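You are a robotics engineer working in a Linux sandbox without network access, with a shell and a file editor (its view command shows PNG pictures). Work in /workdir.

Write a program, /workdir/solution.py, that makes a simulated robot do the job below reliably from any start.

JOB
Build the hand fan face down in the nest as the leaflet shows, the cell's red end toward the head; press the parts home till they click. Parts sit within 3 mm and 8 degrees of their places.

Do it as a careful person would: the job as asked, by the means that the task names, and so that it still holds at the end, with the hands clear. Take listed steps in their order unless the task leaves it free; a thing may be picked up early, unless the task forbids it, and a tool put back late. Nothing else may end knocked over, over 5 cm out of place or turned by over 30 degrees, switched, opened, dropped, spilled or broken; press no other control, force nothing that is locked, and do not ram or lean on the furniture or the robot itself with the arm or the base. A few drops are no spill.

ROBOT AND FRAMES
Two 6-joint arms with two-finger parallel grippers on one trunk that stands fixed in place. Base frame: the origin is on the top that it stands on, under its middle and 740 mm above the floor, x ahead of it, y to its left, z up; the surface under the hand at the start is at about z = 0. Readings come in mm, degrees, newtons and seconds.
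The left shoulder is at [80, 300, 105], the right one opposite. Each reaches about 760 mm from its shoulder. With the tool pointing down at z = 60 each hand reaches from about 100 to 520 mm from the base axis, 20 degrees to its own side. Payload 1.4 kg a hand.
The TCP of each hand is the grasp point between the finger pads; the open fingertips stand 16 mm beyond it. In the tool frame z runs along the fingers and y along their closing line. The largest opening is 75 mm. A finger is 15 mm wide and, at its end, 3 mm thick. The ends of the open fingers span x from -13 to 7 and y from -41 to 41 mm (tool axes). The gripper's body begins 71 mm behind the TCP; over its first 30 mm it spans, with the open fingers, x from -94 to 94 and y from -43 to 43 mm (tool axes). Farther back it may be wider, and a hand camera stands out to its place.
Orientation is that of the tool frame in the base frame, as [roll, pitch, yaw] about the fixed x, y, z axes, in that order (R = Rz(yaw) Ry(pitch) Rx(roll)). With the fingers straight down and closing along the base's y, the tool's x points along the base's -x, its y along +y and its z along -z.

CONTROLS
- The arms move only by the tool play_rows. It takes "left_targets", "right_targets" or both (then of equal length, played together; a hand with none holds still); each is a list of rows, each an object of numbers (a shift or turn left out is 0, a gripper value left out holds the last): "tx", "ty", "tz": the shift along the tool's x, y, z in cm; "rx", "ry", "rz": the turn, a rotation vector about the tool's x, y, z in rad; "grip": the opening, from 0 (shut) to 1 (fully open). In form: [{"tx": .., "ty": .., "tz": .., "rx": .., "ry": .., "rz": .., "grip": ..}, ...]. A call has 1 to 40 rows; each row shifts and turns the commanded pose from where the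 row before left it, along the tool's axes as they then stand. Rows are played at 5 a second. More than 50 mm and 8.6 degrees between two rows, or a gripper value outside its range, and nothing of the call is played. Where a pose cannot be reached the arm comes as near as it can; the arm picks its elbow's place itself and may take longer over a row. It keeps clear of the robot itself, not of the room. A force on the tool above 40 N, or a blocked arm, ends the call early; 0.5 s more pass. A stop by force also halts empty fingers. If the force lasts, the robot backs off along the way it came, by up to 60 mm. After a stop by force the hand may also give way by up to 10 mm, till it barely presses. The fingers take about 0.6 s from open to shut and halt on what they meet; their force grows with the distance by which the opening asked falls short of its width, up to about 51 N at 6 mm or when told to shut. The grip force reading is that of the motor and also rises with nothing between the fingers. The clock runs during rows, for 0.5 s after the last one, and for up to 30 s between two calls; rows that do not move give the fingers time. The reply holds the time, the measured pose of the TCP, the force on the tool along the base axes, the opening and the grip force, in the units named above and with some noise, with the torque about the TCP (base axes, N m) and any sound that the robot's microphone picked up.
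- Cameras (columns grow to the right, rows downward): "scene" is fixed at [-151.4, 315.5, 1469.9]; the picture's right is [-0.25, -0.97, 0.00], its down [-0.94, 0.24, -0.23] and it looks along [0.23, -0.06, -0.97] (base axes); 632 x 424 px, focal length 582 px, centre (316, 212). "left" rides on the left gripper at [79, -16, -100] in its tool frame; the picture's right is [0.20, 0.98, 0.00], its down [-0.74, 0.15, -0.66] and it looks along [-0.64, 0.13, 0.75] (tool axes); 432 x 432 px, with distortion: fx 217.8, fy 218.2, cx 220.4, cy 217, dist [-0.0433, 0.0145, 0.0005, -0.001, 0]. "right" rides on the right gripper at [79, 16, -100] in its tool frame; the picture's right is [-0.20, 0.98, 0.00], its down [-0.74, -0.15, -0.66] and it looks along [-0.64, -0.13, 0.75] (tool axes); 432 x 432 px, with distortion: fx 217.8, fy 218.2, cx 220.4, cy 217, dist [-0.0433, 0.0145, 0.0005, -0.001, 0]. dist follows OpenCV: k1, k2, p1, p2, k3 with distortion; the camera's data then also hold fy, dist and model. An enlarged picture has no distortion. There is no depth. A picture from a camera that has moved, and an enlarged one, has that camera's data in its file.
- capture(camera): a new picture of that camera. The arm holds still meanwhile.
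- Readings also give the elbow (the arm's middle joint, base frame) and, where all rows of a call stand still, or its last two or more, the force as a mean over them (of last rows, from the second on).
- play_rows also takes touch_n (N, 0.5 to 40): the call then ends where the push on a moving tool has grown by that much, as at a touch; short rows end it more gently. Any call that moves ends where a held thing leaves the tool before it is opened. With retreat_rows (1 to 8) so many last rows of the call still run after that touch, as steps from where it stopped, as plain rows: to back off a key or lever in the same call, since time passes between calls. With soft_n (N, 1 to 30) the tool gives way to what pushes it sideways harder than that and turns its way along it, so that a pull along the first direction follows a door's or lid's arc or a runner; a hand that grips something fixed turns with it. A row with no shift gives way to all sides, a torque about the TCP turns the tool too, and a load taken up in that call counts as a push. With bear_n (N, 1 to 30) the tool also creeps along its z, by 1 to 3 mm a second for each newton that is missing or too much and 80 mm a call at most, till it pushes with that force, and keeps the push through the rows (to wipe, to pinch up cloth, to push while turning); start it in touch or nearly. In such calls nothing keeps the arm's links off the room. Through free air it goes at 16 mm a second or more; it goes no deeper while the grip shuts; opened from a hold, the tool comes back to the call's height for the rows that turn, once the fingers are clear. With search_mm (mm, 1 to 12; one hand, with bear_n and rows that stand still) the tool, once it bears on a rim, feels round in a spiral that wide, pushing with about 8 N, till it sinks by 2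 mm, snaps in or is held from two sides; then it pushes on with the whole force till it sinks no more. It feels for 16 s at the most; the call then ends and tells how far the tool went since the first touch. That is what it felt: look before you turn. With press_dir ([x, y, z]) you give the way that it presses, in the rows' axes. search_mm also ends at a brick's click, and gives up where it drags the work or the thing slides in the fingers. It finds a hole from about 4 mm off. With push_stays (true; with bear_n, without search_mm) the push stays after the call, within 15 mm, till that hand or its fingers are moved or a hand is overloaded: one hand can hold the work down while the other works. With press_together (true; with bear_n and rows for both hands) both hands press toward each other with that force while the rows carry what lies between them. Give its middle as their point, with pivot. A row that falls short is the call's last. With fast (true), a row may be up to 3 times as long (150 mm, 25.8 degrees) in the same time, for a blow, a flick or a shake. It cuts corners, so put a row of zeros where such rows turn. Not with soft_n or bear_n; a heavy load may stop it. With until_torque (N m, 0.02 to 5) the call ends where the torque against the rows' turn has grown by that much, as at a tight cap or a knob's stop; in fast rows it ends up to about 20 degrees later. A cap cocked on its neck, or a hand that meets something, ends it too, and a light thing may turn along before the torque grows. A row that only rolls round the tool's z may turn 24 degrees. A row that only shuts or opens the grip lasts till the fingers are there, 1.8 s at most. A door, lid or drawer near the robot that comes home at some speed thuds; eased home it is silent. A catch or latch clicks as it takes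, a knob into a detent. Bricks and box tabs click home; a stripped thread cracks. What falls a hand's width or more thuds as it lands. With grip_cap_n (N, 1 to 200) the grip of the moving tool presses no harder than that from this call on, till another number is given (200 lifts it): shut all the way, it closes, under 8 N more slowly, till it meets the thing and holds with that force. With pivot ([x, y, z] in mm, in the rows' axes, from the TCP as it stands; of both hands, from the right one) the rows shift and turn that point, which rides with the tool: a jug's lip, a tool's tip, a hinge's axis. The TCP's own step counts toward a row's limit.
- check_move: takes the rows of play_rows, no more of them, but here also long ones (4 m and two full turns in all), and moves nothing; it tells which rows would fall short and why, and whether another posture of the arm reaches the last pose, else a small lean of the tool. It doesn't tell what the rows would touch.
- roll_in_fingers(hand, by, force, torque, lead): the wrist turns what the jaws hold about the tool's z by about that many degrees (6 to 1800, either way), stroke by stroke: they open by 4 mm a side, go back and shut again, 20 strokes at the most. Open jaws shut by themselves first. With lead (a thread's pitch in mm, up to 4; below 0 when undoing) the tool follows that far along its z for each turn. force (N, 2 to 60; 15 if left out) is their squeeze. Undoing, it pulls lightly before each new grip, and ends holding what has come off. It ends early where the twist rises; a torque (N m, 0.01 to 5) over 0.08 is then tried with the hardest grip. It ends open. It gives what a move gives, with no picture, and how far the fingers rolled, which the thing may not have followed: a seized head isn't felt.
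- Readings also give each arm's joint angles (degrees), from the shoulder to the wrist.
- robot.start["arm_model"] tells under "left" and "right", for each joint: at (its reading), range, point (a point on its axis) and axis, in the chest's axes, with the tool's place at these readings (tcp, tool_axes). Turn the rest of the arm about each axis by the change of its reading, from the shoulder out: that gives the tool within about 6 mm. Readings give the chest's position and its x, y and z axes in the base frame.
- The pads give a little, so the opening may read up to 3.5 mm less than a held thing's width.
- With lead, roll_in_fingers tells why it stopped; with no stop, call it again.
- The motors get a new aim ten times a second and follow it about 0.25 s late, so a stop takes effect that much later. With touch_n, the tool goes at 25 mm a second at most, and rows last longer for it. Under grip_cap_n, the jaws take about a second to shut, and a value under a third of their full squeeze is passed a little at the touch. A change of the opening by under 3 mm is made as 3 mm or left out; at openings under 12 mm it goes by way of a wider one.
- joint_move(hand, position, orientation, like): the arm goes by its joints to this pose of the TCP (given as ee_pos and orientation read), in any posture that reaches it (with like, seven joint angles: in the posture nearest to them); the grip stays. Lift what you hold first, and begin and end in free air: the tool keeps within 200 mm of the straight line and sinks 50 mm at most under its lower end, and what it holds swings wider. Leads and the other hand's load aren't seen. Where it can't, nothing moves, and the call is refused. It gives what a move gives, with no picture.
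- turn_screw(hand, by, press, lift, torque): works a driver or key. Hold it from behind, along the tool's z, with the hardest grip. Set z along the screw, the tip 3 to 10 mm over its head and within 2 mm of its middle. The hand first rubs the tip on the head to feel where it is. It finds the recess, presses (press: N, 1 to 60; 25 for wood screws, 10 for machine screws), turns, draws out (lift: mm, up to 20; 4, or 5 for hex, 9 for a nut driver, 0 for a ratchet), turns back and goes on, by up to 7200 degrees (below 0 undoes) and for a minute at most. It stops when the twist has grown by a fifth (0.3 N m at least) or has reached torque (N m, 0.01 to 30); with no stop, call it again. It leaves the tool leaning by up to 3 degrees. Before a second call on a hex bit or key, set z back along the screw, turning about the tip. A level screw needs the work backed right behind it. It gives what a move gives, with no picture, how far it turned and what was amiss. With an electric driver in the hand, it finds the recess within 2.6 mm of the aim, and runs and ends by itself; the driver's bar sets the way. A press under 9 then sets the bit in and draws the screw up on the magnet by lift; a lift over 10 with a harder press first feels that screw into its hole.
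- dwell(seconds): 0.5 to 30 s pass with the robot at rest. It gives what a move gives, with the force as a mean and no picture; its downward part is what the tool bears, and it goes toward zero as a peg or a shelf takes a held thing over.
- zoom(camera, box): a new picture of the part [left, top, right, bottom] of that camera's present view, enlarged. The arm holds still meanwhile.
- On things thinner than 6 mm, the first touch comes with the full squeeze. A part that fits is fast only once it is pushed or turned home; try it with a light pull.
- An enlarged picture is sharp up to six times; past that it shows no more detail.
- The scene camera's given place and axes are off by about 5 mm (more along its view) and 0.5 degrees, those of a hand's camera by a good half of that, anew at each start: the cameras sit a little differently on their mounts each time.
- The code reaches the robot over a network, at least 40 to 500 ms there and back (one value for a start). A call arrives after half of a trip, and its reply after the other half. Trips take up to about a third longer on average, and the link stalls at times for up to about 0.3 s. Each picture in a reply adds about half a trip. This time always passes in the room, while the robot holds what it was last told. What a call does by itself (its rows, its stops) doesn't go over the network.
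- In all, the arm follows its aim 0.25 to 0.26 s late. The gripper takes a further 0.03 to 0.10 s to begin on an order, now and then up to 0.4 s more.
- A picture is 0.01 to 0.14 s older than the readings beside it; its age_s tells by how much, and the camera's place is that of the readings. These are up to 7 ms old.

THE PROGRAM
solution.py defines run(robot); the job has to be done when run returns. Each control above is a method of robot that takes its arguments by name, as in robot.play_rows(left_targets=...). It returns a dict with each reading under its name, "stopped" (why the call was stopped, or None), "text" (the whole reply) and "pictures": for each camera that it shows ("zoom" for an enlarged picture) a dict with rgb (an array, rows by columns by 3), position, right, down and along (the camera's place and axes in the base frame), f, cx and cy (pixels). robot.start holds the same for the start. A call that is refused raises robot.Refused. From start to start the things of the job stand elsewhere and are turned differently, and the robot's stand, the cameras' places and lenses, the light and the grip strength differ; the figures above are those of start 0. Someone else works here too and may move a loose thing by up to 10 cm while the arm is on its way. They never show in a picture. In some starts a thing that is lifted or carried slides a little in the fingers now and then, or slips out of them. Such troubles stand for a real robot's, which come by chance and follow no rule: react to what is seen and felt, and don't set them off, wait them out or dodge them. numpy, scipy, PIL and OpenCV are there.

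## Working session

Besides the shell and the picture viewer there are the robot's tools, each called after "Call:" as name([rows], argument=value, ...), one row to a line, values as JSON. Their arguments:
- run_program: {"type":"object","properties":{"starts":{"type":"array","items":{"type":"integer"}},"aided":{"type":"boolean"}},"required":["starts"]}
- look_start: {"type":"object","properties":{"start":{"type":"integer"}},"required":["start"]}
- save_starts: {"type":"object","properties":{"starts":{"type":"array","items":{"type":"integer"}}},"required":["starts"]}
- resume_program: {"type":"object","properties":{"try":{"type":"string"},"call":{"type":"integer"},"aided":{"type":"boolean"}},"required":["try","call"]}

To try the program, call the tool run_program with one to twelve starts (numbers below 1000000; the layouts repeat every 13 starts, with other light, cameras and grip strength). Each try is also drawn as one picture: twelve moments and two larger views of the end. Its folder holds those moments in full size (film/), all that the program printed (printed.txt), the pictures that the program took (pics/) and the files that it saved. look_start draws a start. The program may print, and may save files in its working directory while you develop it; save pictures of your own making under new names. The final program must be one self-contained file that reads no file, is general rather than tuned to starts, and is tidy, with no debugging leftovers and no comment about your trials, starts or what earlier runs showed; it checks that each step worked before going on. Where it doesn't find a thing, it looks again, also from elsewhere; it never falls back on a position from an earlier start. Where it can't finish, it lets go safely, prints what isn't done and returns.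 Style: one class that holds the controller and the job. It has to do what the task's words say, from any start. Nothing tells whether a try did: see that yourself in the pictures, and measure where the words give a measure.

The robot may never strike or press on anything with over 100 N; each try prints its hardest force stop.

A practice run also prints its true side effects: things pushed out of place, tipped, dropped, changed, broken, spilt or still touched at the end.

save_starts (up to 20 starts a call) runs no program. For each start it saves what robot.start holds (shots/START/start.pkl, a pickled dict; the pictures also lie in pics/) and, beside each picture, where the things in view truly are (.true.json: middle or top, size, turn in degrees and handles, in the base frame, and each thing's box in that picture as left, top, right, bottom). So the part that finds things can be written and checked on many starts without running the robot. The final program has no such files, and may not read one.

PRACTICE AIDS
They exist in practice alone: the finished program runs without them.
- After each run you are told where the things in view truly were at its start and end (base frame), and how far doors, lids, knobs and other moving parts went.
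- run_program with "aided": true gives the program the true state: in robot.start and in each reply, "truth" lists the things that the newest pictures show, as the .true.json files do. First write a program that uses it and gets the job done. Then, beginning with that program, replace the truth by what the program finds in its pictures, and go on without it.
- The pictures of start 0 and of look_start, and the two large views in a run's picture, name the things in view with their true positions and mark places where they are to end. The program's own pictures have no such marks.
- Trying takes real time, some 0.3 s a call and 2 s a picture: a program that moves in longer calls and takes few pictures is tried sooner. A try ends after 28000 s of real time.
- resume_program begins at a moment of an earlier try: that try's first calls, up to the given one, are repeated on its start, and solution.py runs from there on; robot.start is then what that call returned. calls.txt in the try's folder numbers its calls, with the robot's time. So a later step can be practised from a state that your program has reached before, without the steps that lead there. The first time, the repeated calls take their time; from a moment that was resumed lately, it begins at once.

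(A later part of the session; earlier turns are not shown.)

```bash
cd /workdir && ls && wc -l src/*
```

```text
__pycache__
dev
mk
pics
runs
shots
solution.py
src
start0
tmp
   148 src/a_geo.py
   296 src/b_vis.py
   212 src/c_models.py
   175 src/d_arm.py
   461 src/e_job.py
   210 src/f_find.py
   113 src/g_plan.py
   354 src/h_move.py
     4 src/z_run.py
  1973 total
```

```bash
cd /workdir && cat src/a_geo* src/b_vis* src/c_models*
```

```text
"""Builds the hand fan in its nest, part by part as the leaflet shows.

Lengths are in mm and angles in degrees. Every part has an edge model in its own frame (origin under its
middle, +y toward the fan's head). Laying these models on the camera pictures gives the parts' poses, the
errors of the arms' readings and the pose of whatever is in the fingers.
"""
from types import SimpleNamespace

import cv2
import numpy as np
from scipy import ndimage
from scipy.optimize import least_squares
from scipy.spatial import cKDTree
from scipy.spatial.transform import Rotation

# ---------------------------------------------------------------- poses


def pose(p=(0, 0, 0), R=None):
    T = np.eye(4)
    T[:3, 3] = p
    if R is not None:
        T[:3, :3] = R
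    return T


def rot(axes, degrees):
    return Rotation.from_euler(axes, degrees, degrees=True).as_matrix()


def spin(axis, degrees):
    return pose(R=rot(axis, degrees))


def inv(T):
    return pose(-T[:3, :3].T @ T[:3, 3], T[:3, :3].T)


def apply(T, points):
    return np.asarray(points, float) @ T[:3, :3].T + T[:3, 3]


def rotvec(R):
    return Rotation.from_matrix(R[:3, :3]).as_rotvec()


def turn(vector):
    return cv2.Rodrigues(np.asarray(vector, float))[0]


def unit(v):
    return v / (np.linalg.norm(v, axis=-1, keepdims=True) + 1e-12)


def heading(T):
    return np.degrees(np.arctan2(T[1, 0] - T[0, 1], T[0, 0] + T[1, 1]))


def upright(T):
    return T[2, 2] > 0.7


def wrap(angle, period=360):
    return (angle + period / 2) % period - period / 2


def offset(A, B):
    """Shift (mm) and turn (radians) that bring pose A to pose B, in base axes."""
    return np.r_[B[:3, 3] - A[:3, 3], rotvec(B[:3, :3] @ A[:3, :3].T)]


def nudged(T, step):
    return pose(T[:3, 3] + step[:3], turn(step[3:]) @ T[:3, :3])


def raised(T, height):
    return pose([0, 0, height]) @ T


# ---------------------------------------------------------------- meshes


def loft(rings, closed=False):
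    """Mesh through a row of equally long point rings, joined up or capped at both ends."""
    rings = np.asarray(rings, float)
    n, m = rings.shape[:2]
    faces = []
    for i in range(n if closed else n - 1):
        for j in range(m):
            a, b, c, d = i * m + j, i * m + (j + 1) % m, (i + 1) % n * m + (j + 1) % m, (i + 1) % n * m + j
            faces += [(a, b, c), (a, c, d)]
    if not closed:
        for j in range(1, m - 1):
            faces += [(0, j + 1, j), ((n - 1) * m, (n - 1) * m + j, (n - 1) * m + j + 1)]
    V, F = rings.reshape(-1, 3), np.array(faces)
    return V, F if np.linalg.det(V[F]).sum() > 0 else F[:, ::-1]


def lathe(profile, first=0, last=360, sides=48):
    """An (r, z) outline turned about z."""
    r, z = np.array(profile, float).T
    whole = last - first == 360
    angles = np.radians(np.linspace(first, last, sides + 1)[:sides + 1 - whole])
    return loft([np.c_[r * np.cos(a), r * np.sin(a), z] for a in angles], whole)


def turned(profile):
    """A full round body with this (r, z) side."""
    a = np.arange(32) * np.pi / 16
    return loft([np.c_[r * np.cos(a), r * np.sin(a), np.full(32, z)] for r, z in profile])


def tube(inner, outer, low, high, **kw):
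    return lathe([(inner, low), (outer, low), (outer, high), (inner, high)], **kw)


def disc(radius, low, high, at=(0, 0), sides=32):
    a = np.arange(sides) * 2 * np.pi / sides
    return prism(np.c_[at[0] + radius * np.cos(a), at[1] + radius * np.sin(a)], low, high)


def prism(outline, low, high, axes=(0, 1, 2)):
    """An outline drawn out along the third of the given axes."""
    return loft([np.c_[outline, np.full(len(outline), h)][:, np.argsort(axes)] for h in (low, high)])


def box(x0, x1, y0, y1, z0, z1):
    return prism([(x0, y0), (x1, y0), (x1, y1), (x0, y1)], z0, z1)


def wire(path):
    """A hair-thin mesh along a level path."""
    path = np.array(path, float)
    side = np.cross(unit(np.gradient(path, axis=0)), [0, 0, 1])
    a = np.arange(4)[:, None] * np.pi / 2
    return loft([p + 0.1 * (np.cos(a) * s + np.sin(a) * [0, 0, 1]) for p, s in zip(path, side)])


def moved(mesh, T):
    return apply(T, mesh[0]), mesh[1]


def repeated(meshes, times):
    return [moved(mesh, spin("z", 360 * k / times)) for mesh in meshes for k in range(times)]


def mirrored(mesh):
    return [mesh, (mesh[0] * [-1, 1, 1], mesh[1][:, ::-1])]


def solid(meshes, plain=()):
    """Meshes joined into one shape, with the edges that a camera can see; those of plain meshes are left out."""
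    marked, meshes = len(meshes), [*meshes, *plain]
    starts = np.cumsum([0] + [len(V) for V, _ in meshes])
    V = np.vstack([V for V, _ in meshes])
    F = np.vstack([F + s for (_, F), s in zip(meshes, starts)])
    a, b, c = V[F].transpose(1, 0, 2)
    normal = unit(np.cross(b - a, c - a))
    sides = np.sort(F[:, [0, 1, 1, 2, 2, 0]].reshape(-1, 2), axis=1)
    order = np.lexsort(sides.T)
    edges, beside = sides[order[::2]], order.reshape(-1, 2) // 3
    bend = np.abs((normal[beside[:, 0]] * normal[beside[:, 1]]).sum(1))
    keep = (bend < 0.99995) & (edges[:, 0] < starts[marked])
    return SimpleNamespace(V=V, F=F, normal=normal, edges=edges[keep], beside=beside[keep], sharp=bend[keep] < 0.93,
                           gleam=0)


def joined(items):
    """One shape made of (shape, pose) pairs."""
    vertices, faces = (np.cumsum([0] + [len(getattr(shape, key)) for shape, _ in items]) for key in "VF")
    pieces = [(apply(T, s.V), s.F + v, s.normal @ T[:3, :3].T, s.edges + v, s.beside + f, s.sharp)
              for (s, T), v, f in zip(items, vertices, faces)]
    names = "V", "F", "normal", "edges", "beside", "sharp"
    return SimpleNamespace(gleam=0, **{name: np.concatenate(piece) for name, piece in zip(names, zip(*pieces))})


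def facing(shape, eye):
    return ((eye - shape.V[shape.F[:, 0]]) * shape.normal).sum(1) > 0


def hides(shape, eye, points):
    """Which of the points lie behind the shape as seen from the eye."""
    a, b, c = (shape.V[shape.F[facing(shape, eye)]] - eye).transpose(1, 0, 2)
    volume = (a * np.cross(b, c)).sum(1)[:, None]
    rays = (points - eye).astype(np.float32)
    u, v, w = (rays @ (np.cross(p, q) / volume).T.astype(np.float32) for p, q in ((b, c), (c, a), (a, b)))
    beyond = 1 + 0.25 / np.linalg.norm(rays, axis=1, keepdims=True)
    return ((np.minimum(np.minimum(u, v), w) > 0) & (u + v + w > beyond)).any(1)


def outline(shape, eye, count):
    """Evenly spread points on the visible edges, as edge numbers and shares of their length."""
    front = facing(shape, eye)[shape.beside]
    seen = np.flatnonzero((front[:, 0] != front[:, 1]) | (shape.sharp & front[:, 0]))
    a, b = shape.V[shape.edges[seen]].transpose(1, 0, 2)
    length = np.linalg.norm(np.cross(b - a, unit(a - eye)), axis=1) + 1e-6
    ends = np.cumsum(length)
    marks = (np.arange(count) + 0.5) * ends[-1] / count
    k = np.searchsorted(ends, marks)
    edge, share = seen[k], 1 - (ends[k] - marks) / length[k]
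    free = ~hides(shape, eye, on_edges(shape, edge, share)[0])
    return edge[free], share[free]


def on_edges(shape, edge, share):
    a, b = shape.V[shape.edges[edge]].transpose(1, 0, 2)
    return a + share[:, None] * (b - a), unit(b - a)


# ---------------------------------------------------------------- pictures


def camera_pose(picture):
    axes = np.c_[picture["right"], picture["down"], picture["along"]]
    return pose(picture["position"], Rotation.from_matrix(axes).as_matrix())


def as_view(picture, T):
    """A picture without distortion, taken from the camera pose T."""
    rgb = picture["rgb"]
    return SimpleNamespace(T=T, rgb=rgb, f=picture["f"], c=np.array([picture["cx"], picture["cy"]]) - 0.5,
                           size=np.array(rgb.shape[1::-1]), smooth=cv2.GaussianBlur(np.float32(rgb), (0, 0), 0.7),
                           screens=[], responses={}, ignored=np.zeros(rgb.shape[:2], np.float32))


def project(view, points):
    X = apply(inv(view.T), points)
    return view.c + view.f * X[..., :2] / np.maximum(X[..., 2:], 1)


def inside(view, uv, margin=3):
    return ((uv > margin) & (uv < view.size - 1 - margin)).all(-1)


def ground(view, uv, height=0):
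    """Where the rays through these pixels meet a level plane."""
    rays = np.insert((np.asarray(uv) - view.c) / view.f, 2, 1, axis=-1) @ view.T[:3, :3].T
    return view.T[:3, 3] + rays * (height - view.T[2, 3]) / np.minimum(rays[..., 2:], -1e-3)


def sample(image, uv):
    uv = np.float32(uv)
    return cv2.remap(image, uv[..., 0], uv[..., 1], cv2.INTER_LINEAR, borderMode=cv2.BORDER_REPLICATE)


def pixels_per_mm(view, point):
    return view.f / max(apply(inv(view.T), point)[2], 1)


def unscreened(view, X, screens=()):
    """Which points are in the picture and behind none of the (shape, pose) screens."""
    uv = project(view, X).clip(-9, 9999)
    keep = inside(view, uv) & (sample(view.ignored, uv[None])[0] < 0.5 if len(X) else True)
    for screen, S in [*view.screens, *screens]:
        keep[keep] = ~hides(screen, apply(inv(S), view.T[:3, 3]), apply(inv(S), X[keep]))
    return keep


def visible(view, shape, T, screens, count):
    edge, share = outline(shape, apply(inv(T), view.T[:3, 3]), count)
    keep = unscreened(view, apply(T, on_edges(shape, edge, share)[0]), screens)
    return edge[keep], share[keep]


def silhouette(view, shape, T):
    """Mask of the pixels that the shape covers."""
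    mask = np.zeros(view.size[::-1], np.uint8)
    corners = apply(T, shape.V)[shape.F[facing(shape, apply(inv(T), view.T[:3, 3]))]]
    corners = corners[(apply(inv(view.T), corners)[..., 2] > 5).all(1)]
    for triangle in np.rint(project(view, corners)).astype(np.int32):
        cv2.fillConvexPoly(mask, triangle, 1)
    return mask


def ignoring(view, things):
    """The view with the edges of these (shape, pose) pairs left out of all fits."""
    ignored = np.zeros_like(view.ignored)
    for shape, T in things:
        X = apply(T, on_edges(shape, *visible(view, shape, T, (), 5000))[0])
        for u, v in np.rint(project(view, X)).astype(int):
            cv2.circle(ignored, (u, v), 2, 1, -1)
    return SimpleNamespace(**{**vars(view), "ignored": ignored, "responses": {}})


def green(view, clearly=0.07):
    r, g, b = view.smooth.transpose(2, 0, 1)
    return ((g - r) / (g + r + 10) > clearly) & (g > 0.95 * b)


def screened(view):
    """Mask of the pixels that the view's own hand covers."""
    mask = np.zeros(view.size[::-1], np.uint8)
    for shape, T in view.screens:
        mask |= silhouette(view, shape, T)
    return mask


def red(r, g, b):
    return r - max(g, b) > 0.1 * (r + g + b + 30)


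def pale(r, g, b):
    return min(r, g, b) > 85


def tinted(view, part, T):
    """Whether a part at T shows the colour that marks it."""
    if part.tint is None:
        return True
    test, *points = part.tint
    colours = sample(view.smooth, project(view, apply(T, points))[None])[0]
    return sum(test(*colour) for colour in colours) > len(points) / 2


def lines(view, X, along):
    """Pixels of edge points and the normals of the edges there."""
    uv = project(view, X)
    t = unit(project(view, X + 0.1 * along) - uv)
    return uv, np.stack([-t[..., 1], t[..., 0]], -1)


def match(view, uv, normal, spread, gleam):
    """Offset along the normal to the likeliest colour step for each edge point, and how much it counts.

    With a gleam (pixels) it seeks the middle of a bright line of that half width instead."""
    reach = int(2.5 * (spread + gleam)) + 4
    s = np.arange(-reach, reach + 1)
    line = uv[:, None] + s[:, None] * normal[:, None]
    side = normal[:, None, ::-1] * [1.5, -1.5]
    colour = sum(sample(view.smooth, line + k * side) for k in (-1, 0, 1)) / 3
    if gleam:
        g = -0.5 * gleam ** 2 * ndimage.gaussian_filter1d(colour[..., 0], gleam, order=2, mode="nearest")[:, 1:-1]
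    else:
        g = np.linalg.norm(colour[:, 2:] - colour[:, :-2], axis=2) / 2
    a, b, c = g[:, :-2], g[:, 1:-1], g[:, 2:]
    at = s[2:-2] + np.clip(0.5 * (a - c) / np.minimum(a - 2 * b + c, -1e-6), -0.5, 0.5)
    faint = np.minimum(2.5 + 0.045 * colour[:, 2:-2].mean(2), 8)
    weight = ((b > a) & (b >= c) & (b > 2)) * b / (b + faint) * np.exp(-0.5 * (at / spread) ** 2)
    best = np.arange(len(uv)), weight.argmax(1)
    return at[best], weight[best]


def slopes(view, X, normal, centre):
    """How far edge points move along their normals (pixels) for a shift and a turn about the centre."""
    Y = apply(inv(view.T), X)
    g = np.c_[normal, -(normal * Y[:, :2]).sum(1) / Y[:, 2]] * view.f / Y[:, 2:] @ view.T[:3, :3].T
    return np.c_[g, np.cross(X - centre, g)]


def responses(view, shrink):
    """For eight directions, how clearly an edge of that direction passes each pixel of a smaller copy."""
    if shrink not in view.responses:
        small = cv2.resize(view.smooth, None, fx=1 / shrink, fy=1 / shrink, interpolation=cv2.INTER_AREA)
        gx, gy = (cv2.Sobel(small, cv2.CV_32F, *d, scale=1 / 8) for d in ((1, 0), (0, 1)))
        g = [np.linalg.norm(gx * np.float32(np.cos(a)) + gy * np.float32(np.sin(a)), axis=2)
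             for a in np.arange(8) * np.pi / 8]
        heed = 1 - 0.7 * cv2.resize(view.ignored, small.shape[1::-1], interpolation=cv2.INTER_AREA)
        view.responses[shrink] = [cv2.GaussianBlur(heed * (g[k] - g[k - 4]).clip(0) / (g[k] + 6), (0, 0), 0.8)
                                  for k in range(8)]
    return view.responses[shrink]


def search(view, shape, poses, radius, cell, screens=(), keep=4):
    """The best fitting few of the poses, each shifted level by up to the radius."""
    scale = pixels_per_mm(view, poses[0][:3, 3])
    shrink = max(1, round(cell * scale))
    n = int(min(radius * scale / shrink + 1, 150))
    maps = [cv2.copyMakeBorder(m, n, n, n, n, cv2.BORDER_CONSTANT, value=float(m.mean()))
            for m in responses(view, shrink)]
    found = []
    for T in poses:
        X, along = on_edges(shape, *visible(view, shape, T, screens, 350))
        if len(X) < 15:
            continue
        X = apply(T, X)
        uv, normal = lines(view, X, along @ T[:3, :3].T)
        kinds = np.round(np.arctan2(normal[:, 1], normal[:, 0]) * 8 / np.pi).astype(int) % 8
        cells = np.clip((uv + 0.5) / shrink, 0, np.array(maps[0].shape[::-1]) - 2 * n - 1).astype(int)
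        score = sum(maps[k][v:v + 2 * n + 1, u:u + 2 * n + 1] for k, (u, v) in zip(kinds, cells)) / (len(X) + 10)
        middle = X.mean(0)
        for _ in range(2):
            _, best, _, at = cv2.minMaxLoc(score)
            cv2.circle(score, at, 3, 0, -1)
            shift = ground(view, project(view, middle) + (np.array(at) - n) * shrink, middle[2]) - middle
            found.append((best, pose(shift) @ T))
    return [T for _, T in sorted(found, key=lambda f: -f[0])[:keep]]


def spread_of(sigma, axes=np.eye(4)):
    """Covariance for deviations given in mm and degrees along and about the axes of a pose."""
    R = np.kron(np.eye(2), axes[:3, :3])
    return R @ np.diag(np.r_[sigma[:3], np.radians(sigma[3:])] ** 2) @ R.T
< truncated lines 393-400 >
...d chance."""
    expected = T if expected is None else expected
    firm = np.linalg.inv(spread_of(sigma) if np.ndim(sigma) == 1 else sigma)
    view, shape = sights[0]
    widest = max(reach * pixels_per_mm(view, apply(T, shape.V.mean(0))), 2)
    for spread in np.geomspace(widest, 1.2, 2 + int(np.log(widest / 1.2) / 0.5)):
        marks = [(view, shape, *on_edges(shape, *visible(view, shape, T, screens, count))) for view, shape in sights]
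        marks = [m for m in marks if len(m[2]) > 5]
        if not marks:
            return SimpleNamespace(T=T, met=0.0, gain=0.0, spread=np.linalg.inv(firm))
        for _ in range(3):
            H, b, met, gain = np.pad(firm, (0, 1)), np.append(firm @ offset(T, expected), 0), [], 0
            H[6, 6] = (bloom + 0.2 * sights[0][1].gleam) ** -2
            for view, shape, X, along in marks:
                X, scale = apply(T, X), pixels_per_mm(view, T[:3, 3])
                uv, normal = lines(view, X, along @ T[:3, :3].T)
                away, weight = match(view, uv, normal, spread, shape.gleam * scale)
                J, arms = slopes(view, X, normal, T[:3, 3]), X - X.mean(0)
                J = np.c_[J, (J[:, :3] * arms).sum(1) / np.linalg.norm(arms, axis=1).mean()]
                met.append(weight)
                gain += (weight - 0.25).sum() * np.median(np.linalg.norm(np.diff(uv, axis=0), axis=1)) / scale
                weight = weight / (spread ** 2 + 2 * away ** 2) * 250 / count
                H += J.T @ (J * weight[:, None])
                b += J.T @ (away * weight)
            T = nudged(T, np.linalg.solve(H, b)[:6])
    met = np.concatenate(met)
    return SimpleNamespace(T=T, met=met.sum() / (len(met) + 10), gain=gain, spread=np.linalg.inv(H)[:6, :6])


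def best_fit(view, shape, guesses, *args, **more):
    """The best of the fits that begin at the guesses."""
    fits = [fit([(view, shape)], T, *args, **more) for T in guesses]
    return max(fits, key=lambda f: f.gain, default=SimpleNamespace(T=None, met=0.0, gain=-np.inf))


def likelier(usual, unusual, margin):
    """The usual fit, unless the unusual one explains the picture clearly better."""
    better = unusual.met > max(0.4, usual.met + margin) and unusual.gain > 1.2 * max(usual.gain, 0) + 3
    return unusual if better else usual


def at_height(view, part, T, height):
    """The pose T moved along the line of sight till it has the given height."""
    ray = apply(T, part.middle) - view.T[:3, 3]
    return pose(ray * (height - T[2, 3]) / ray[2]) @ T


# ---------------------------------------------------------------- models


def nest():
    plate = loft([[(-49.35 + e, -164.4 + e, z), (49.35 - e, -164.4 + e, z), (49.35 - e, 44.15 - e, z),
                   (-49.35 + e, 44.15 - e, z)] for e, z in ((0, 8.9), (0, 9.3), (0.7, 10))])
    cheek = prism([(17.5, 22.9), (23.9, 22.9), (23.9, 30.7), (19.5, 33.1), (17.5, 30.4)], -118, -104.2, (0, 2, 1))
    return solid([plate, lathe([(30, 10), (37, 10), (37, 16.9), (31.8, 16.9), (30, 14.85)]),
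                  box(-23.9, 23.9, -118, -104.2, 10, 22.9), *mirrored(cheek), box(-7.8, 7.8, -158, -148.3, 10, 32.15),
                  *[disc(4.2, 10, 12, (x, y), 12) for x in (-41.15, 41.15) for y in (-156.2, 35.7)]],
                 [box(-49.3, 49.3, -164.3, 44.1, 0, 8.9)])


PEDESTALS = (-50, 0, 50)


def pallet():
    return solid([box(-75, 75, -28, 28, 0, 5)], [box(x - 6, x + 6, -6, 6, 5, 14) for x in PEDESTALS])


def mast():
    pole = moved(disc(23, 0, 700), pose([0, 0, 90]) @ spin("y", -17))
    return solid([disc(53, 0, 68), disc(37, 68, 102), pole])


def housing():
    foot = [(27.55, 4.9), (25.4, 4.9), (25.4, 0), (28.3, 0), (29.5, 1.25)]
    rim = [(29.5, 26), (28.25, 26), (27.55, 24.7), (27.55, 22.1), (24.45, 22.1), (24.45, 20.3), (27.55, 20.3)]
    post = prism([(10.4, 6.25), (11.8, 6.25), (11.8, 11.95), (10.4, 10.65)], 7, 11.8, (0, 2, 1))
    return solid([lathe(foot + rim, -50.2, 230.2, 40), lathe(foot + [(29.5, 12.8), (27.55, 12.8)], 230.2, 309.8, 10),
                  disc(18.05, 0, 6.25, sides=40), *repeated(mirrored(post), 4)])


def tile():
    return solid([box(-10.05, 10.05, -10.05, 10.05, 0.15, 3.85)])


def heat_sink():
    fins = [m for y, x in ((4, 8.6), (6, 7.4), (8, 5.2)) for m in mirrored(box(x, 10, y - 0.4, y + 0.4, 8.95, 9))]
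    cup = lathe([(7.86, 3), (8.66, 3), (9.65, 8.95), (9.65, 9), (8.66, 9), (7.86, 7.95)], sides=32)
    return solid([box(-10, 10, -10, 10, 0, 2.95), cup, *repeated(fins, 4)], [tube(8, 9.55, 2.95, 8.9, sides=16)])


def motor():
    return solid([turned([(7, 0), (7.6, 0.6), (7.6, 2.45)]), disc(7.6, 2.45, 13.25), disc(0.9, 13.25, 21, sides=20)])


def rotor():
    blade = loft([[(r * np.cos(a), r * np.sin(a), 1.9 + 11.1 * s + e)
                   for r, e in ((8.3, -0.27), (12.5, -0.27), (19.25, -0.27), (19.25, 0.27), (12.5, 0.27), (8.3, 0.27))
                   for a in [np.radians(68.75 * s + 0.2 * (r - 19.25))]] for s in np.linspace(0, 1, 7)])
    return solid([turned([(8.97, 0.85), (8.97, 14.4), (8.22, 16.6)]), *repeated([blade], 5)])


def frame():
    pairs = [box(15.27, 17.05, -130.45, -21.5, 4.8, 13), box(9.82, 14.87, -113.25, -59.15, 2, 9.84),
             *[box(9.82, 14.87, y - 0.92, y + 0.92, 9.84, 11.87) for y in (-76.85, -93.8)],
             *[box(13.93, 15.27, y - 3.9, y + 3.9, 9.84, 15.3) for y in (-58.15, -102.4)]]
    return solid([lathe([(23, 9), (27, 9), (27, 14.2), (26.35, 17), (23, 17)], -76.1, 256.1, 44),
                  tube(23, 27, 9, 12, first=256.1, last=283.9, sides=4), *[m for pair in pairs for m in mirrored(pair)],
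                  box(-13.5, 13.5, -52.6, -27.15, 2, 8.6), box(-9, 9, -28.8, -27.6, 8.6, 11.55),
                  *[box(-3, 3, y - 0.3, y + 0.3, 4.8, 15.1) for y in (-53.35, -120.15)],
                  box(-15.27, 15.27, -121.6, -120.4, 2, 13), box(-10.2, 10.2, -124.57, -121.9, 9.1, 12.8),
                  box(-10.2, 10.2, -130.45, -127.5, 9.1, 12.8)],
                 [box(-15.27, 15.27, -130.35, -25, 1, 2), box(-10.1, 10.1, -130.35, -121.9, 2, 9.1)])


def board():
    return solid([box(-13, 13, -11, 11, 0, 1.05), box(-5.8, 5.8, -5.8, 5.8, 1.05, 9.2),
                  box(-12.15, -7.65, -3.95, 3.95, 1.05, 4.45), box(7.65, 12.5, -4.25, 4.25, 1.05, 3.9),
                  box(-5, 3, 7.2, 10.15, 1.05, 2.5)])


def cell():
    halves = [(8.4, -32.45), (9.2, -31.65), (9.2, 21.3)], [(9.2, 21.3), (9.2, 31.65), (8.4, 32.45)]
    return solid([moved(turned(profile), pose([0, 0, 9.2]) @ spin("x", -90)) for profile in halves])


def clamp():
    return solid([box(-12.5, 12.5, -7.1, 7.1, 10.4, 11.4), *mirrored(box(9.9, 12.5, -7.1, 7.1, 0, 10.4))])


def wire_loop():
    bow = [(12.8 * np.cos(a), 11.9 * np.sin(a) - 1.4, 2) for a in np.linspace(np.pi, 2 * np.pi, 13)]
    shape = solid([wire([(-12.8, 16, 2), *bow, (12.8, 16, 2)]), *mirrored(wire([(8.7, 15.1, 2), (11.4, 15.1, 2)]))])
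    shape.gleam = 1.1
    return shape


def shell():
    drum = lathe([(28.05, 0), (29.5, 0), (29.5, 31), (28.1, 31), (27.4, 30.15), (27.4, 24.3), (24.35, 24.3),
                  (24.35, 22.4), (28.05, 22.4)])
    steps = [box(-x, x, -124.5, -27.8, *z) for x, z in ((16.9, (0, 8)), (15.37, (8, 9.7)), (13.45, (9.7, 11.65)))]
    return solid([drum, *steps, box(-10.45, 10.45, -130.5, -124.5, 0, 11.65),
                  *mirrored(box(29.5, 30.65, -1.8, 1.8, -14.2, 13.15))])


def grille():
    return solid([tube(24.87, 27, 1.4, 4.2), turned([(7, 3.7), (7, 12), (6.05, 13)])])


def trim_ring():
    return solid([lathe([(24.33, 0.2), (26, 0.2), (26, 3.6), (29.5, 3.6), (29.5, 9.75), (28.4, 11), (26.3, 11),
                         (24.33, 8.3)])])


TIP = 16.0
DOWN = pose(R=np.diag([-1.0, 1.0, -1.0]))
# Cross-sections of a finger: distance from its tip, back edge (tool x), inner and outer face (from the opening).
FINGER = np.array([(0, -6.3, 0, 2.5), (1, -7.2, 0, 3.05), (27, -28, 0.3, 7.6), (50, -49, 3, 17), (76, -94, 3, 27)])


def fingers(width, margin=0.0, sections=FINGER):
    m, w = margin, width / 2
    V, F = loft([[(x - m, w + a - m, z), (6.5 + m, w + a - m, z), (6.5 + m, w + b + m, z), (x - m, w + b + m, z)]
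                 for d, x, a, b in sections for z in [TIP - d + m * (d == 0)]])
    return [(V, F), (V * [1, -1, 1], F[:, ::-1])]


def gripper(width, margin):
    return solid(fingers(width, margin) + [box(-94, 12, -70, 70, -95, -56), box(-80, 5, -45, 45, -200, -95)])


# ---------------------------------------------------------------- the parts, in the leaflet's order


def holds(tip, width, headings=(0,), leans=(0,), slack=9, squeeze=200, rest=np.eye(4)):
    """Grasps with the middle of the fingertips at a point of the part as it rests; at heading 0 they close along y."""
    return [SimpleNamespace(pose=inv(rest) @ pose(tip) @ spin("z", a) @ DOWN @ spin("y", lean) @ pose([0, 0, -TIP]),
                            width=width, opening=min(width + slack, 74), lean=abs(lean), squeeze=squeeze)
            for a in headings for lean in leans]


def leaning(grasp, lean):
    """The grasp with the hand leaning further about its closing line, and a little higher for it."""
    T = pose([0, 0, 3.5 * abs(np.sin(np.radians(lean)))]) @ grasp.pose @ pose([0, 0, TIP]) @ spin("y", lean)
    return SimpleNamespace(**{**vars(grasp), "pose": T @ pose([0, 0, -TIP]), "lean": abs(lean)})


def narrowed(grasp):
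    """The grasp for a tight spot."""
    return SimpleNamespace(**{**vars(grasp), "opening": grasp.width + 4})


def new_part(name, shape, period=360, catch=0, **more):
    """A thing that looks the same after each period of turn about its z.

    host, seat: the nest or the earlier part that takes it, and its place there. twist: how far it may sit turned.
    entries: heights above the seat at which it meets its guides. catch: height at which it waits to be clicked home.
    short: height at which the fingers have to let go. release: height under which they may.
    grasps: holds to fit it with. handles: more holds to move it with. presses: where fingertips push it home.
    rests: how it can lie. raisers, shifters: holds to stand it up from its side, and to move it as it lies.
    tint: a colour test and points that pass it. near, fell: where it was lost, and the pose that it fell from."""
    low, high = shape.V.min(0), shape.V.max(0)
    usual = dict(catch=catch, release=max(catch, 1.5) + 1, short=0, twist=7, handles=[], rests=[np.eye(4)], tint=None,
                 near=None, fell=None)
    return SimpleNamespace(name=name, shape=shape, period=period, turns=[spin("z", a) for a in range(0, 360, period)],
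                           middle=(low + high) / 2, radius=np.linalg.norm(shape.V - (low + high) / 2, axis=1).max(),
                           **{**usual, **more})


def new_parts():
    along, across, any_way = (0, 180), (90, 270), range(0, 360, 30)
    square, round_ = 90, 15
    side, slants = pose([0, 0, 7.6]) @ spin("x", 90), (0, 15, -15, 28, -28, 35, -35)
    return [
        new_part("front housing", housing(), host="nest", seat=(0, 0, 8.8), entries=[7.7], twist=1.2,
                 grasps=holds((0, 0, 12), 59, (60, 75, 90, 105, 120, 240, 255, 270, 285, 300), (0, 15, -15), 14),
                 handles=holds((0, 0, 5), 59, (0, 30, 150, 180, 210, 330), slack=14),
                 presses=[holds((0, 0, 26), 55.5, (70, 90, 110, 250, 270, 290))]),
        new_part("cooler tile", tile(), square, host="front housing", seat=(0, 0, 6.25), entries=[5.7], short=3.5,
                 release=7.3, tint=(pale, *grid([-3, 3], [-3, 3], [3.85])),
                 grasps=holds((0, 0, 1.3), 20), presses=[holds((0, 0, 4), 0)]),
        new_part("heat sink", heat_sink(), square, host="front housing", seat=(0, 0, 10.25), entries=[2], catch=0.7,
                 grasps=holds((0, 0, 3.5), 20), presses=[holds((0, 0, 9), 15, (0, 30, 60))]),
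        new_part("motor", motor(), round_, host="heat sink", seat=(0, 0, 3), entries=[6], catch=2,
                 grasps=holds((0, 0, 7.5), 15), presses=[holds((0, 0, 13), 6)], rests=[np.eye(4), side],
                 raisers=holds((0, -6, 5.6), 15, [90], [-31], rest=side)
                 + holds((0, -6, 5.6), 15, [270], [31], rest=side),
                 shifters=[hold for y in (-6, -10, -3) for hold in holds((0, y, 5.6), 15, across, slants, rest=side)]
                 + holds((0, -10.5, 4.5), 21, along, slants, squeeze=20, rest=side)),
        new_part("rotor", rotor(), 72, host="motor", seat=(0, 0, 14), entries=[6.3], catch=2,
                 grasps=holds((0, 0, 13.3), 18, (0, 18, 36, 54)), presses=[holds((0, 0, 16.6), 0, (0, 36))]),
        new_part("frame", frame(), host="nest", seat=(0, 0, 23), entries=[10, 4.5], catch=1,
                 grasps=holds((0, -55, 6), 34, across, (0, 15, -15)),
                 handles=holds((0, -85, 6), 34, across) + holds((0, -30, 6), 34, across),
                 presses=[holds((0, 0, 17), 47, (60, 90, 120, 240, 270, 300))]),
        new_part("driver board", board(), host="frame", seat=(0, -40.8, 8.6), entries=[6.5, 3], catch=0.6, release=1.6,
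                 tint=(red, *grid([-10.3], [-2, 0, 2], [4.45])), presses=[holds((0, 0, 9.2), 0, any_way)],
                 grasps=holds((0, 0, 5.3), 11.6, across, slack=7) + holds((0, 0, 4), 11.6, along, slack=7)),
        new_part("cell", cell(), host="frame", seat=(0, -86.7, 2), entries=[13, 10.3], catch=5,
                 tint=(red, *grid([-4, 0, 4], [26.5], [18])),
                 grasps=holds((0, 0, 7), 18, across), presses=[holds((0, 0, 18.4), 0, any_way)],
                 handles=holds((0, -22, 4), 18, across) + holds((0, 21, 4), 18, across) + holds((0, 0, 5), 65, along)),
        new_part("cell clamp", clamp(), 180, host="frame", seat=(0, -85.3, 9.84), entries=[3.5], catch=1,
                 grasps=holds((0, 0, 5), 25, [90]), handles=holds((0, 0, 6), 14.2),
                 presses=[holds((0, 0, 11.4), 0, any_way)]),
        new_part("wire loop", wire_loop(), host="frame", seat=(0, -141.2, 8.5), entries=[4], catch=1,
                 grasps=holds((0, 1, -0.5), 28.6, across, (0, 15, -15)) + holds((0, 1, 0.3), 28.6, across),
                 presses=[holds((0, 6, 3.5), 23, across)]),
        new_part("back shell", shell(), host="frame", seat=(0, 0, 13), entries=[14.5, 5], catch=2.4,
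                 rests=[pose([0, 0, 14.7]) @ spin("x", 6.3)],
                 grasps=holds((0, -66, 2), 33.8, [90], (0, -15), squeeze=12)
                 + holds((0, -48, 2), 33.8, [270], (0, 15, -15), squeeze=12),
                 handles=holds((0, -85, 2), 33.8, across, squeeze=12),
                 presses=[holds((0, 0, 31), 55.5, any_way), holds((0, -85, 11.65), 15, any_way)]),
        new_part("grille", grille(), round_, host="back shell", seat=(0, 0, 24.3), entries=[7],
                 grasps=holds((0, 0, 6.5), 14), presses=[holds((0, 0, 13), 0)]),
        new_part("trim ring", trim_ring(), round_, host="back shell", seat=(0, 0, 27.4), entries=[4], catch=1.5,
                 grasps=holds((0, 0, 5), 59, slack=14, squeeze=20), presses=[holds((0, 0, 11), 52)])]
```

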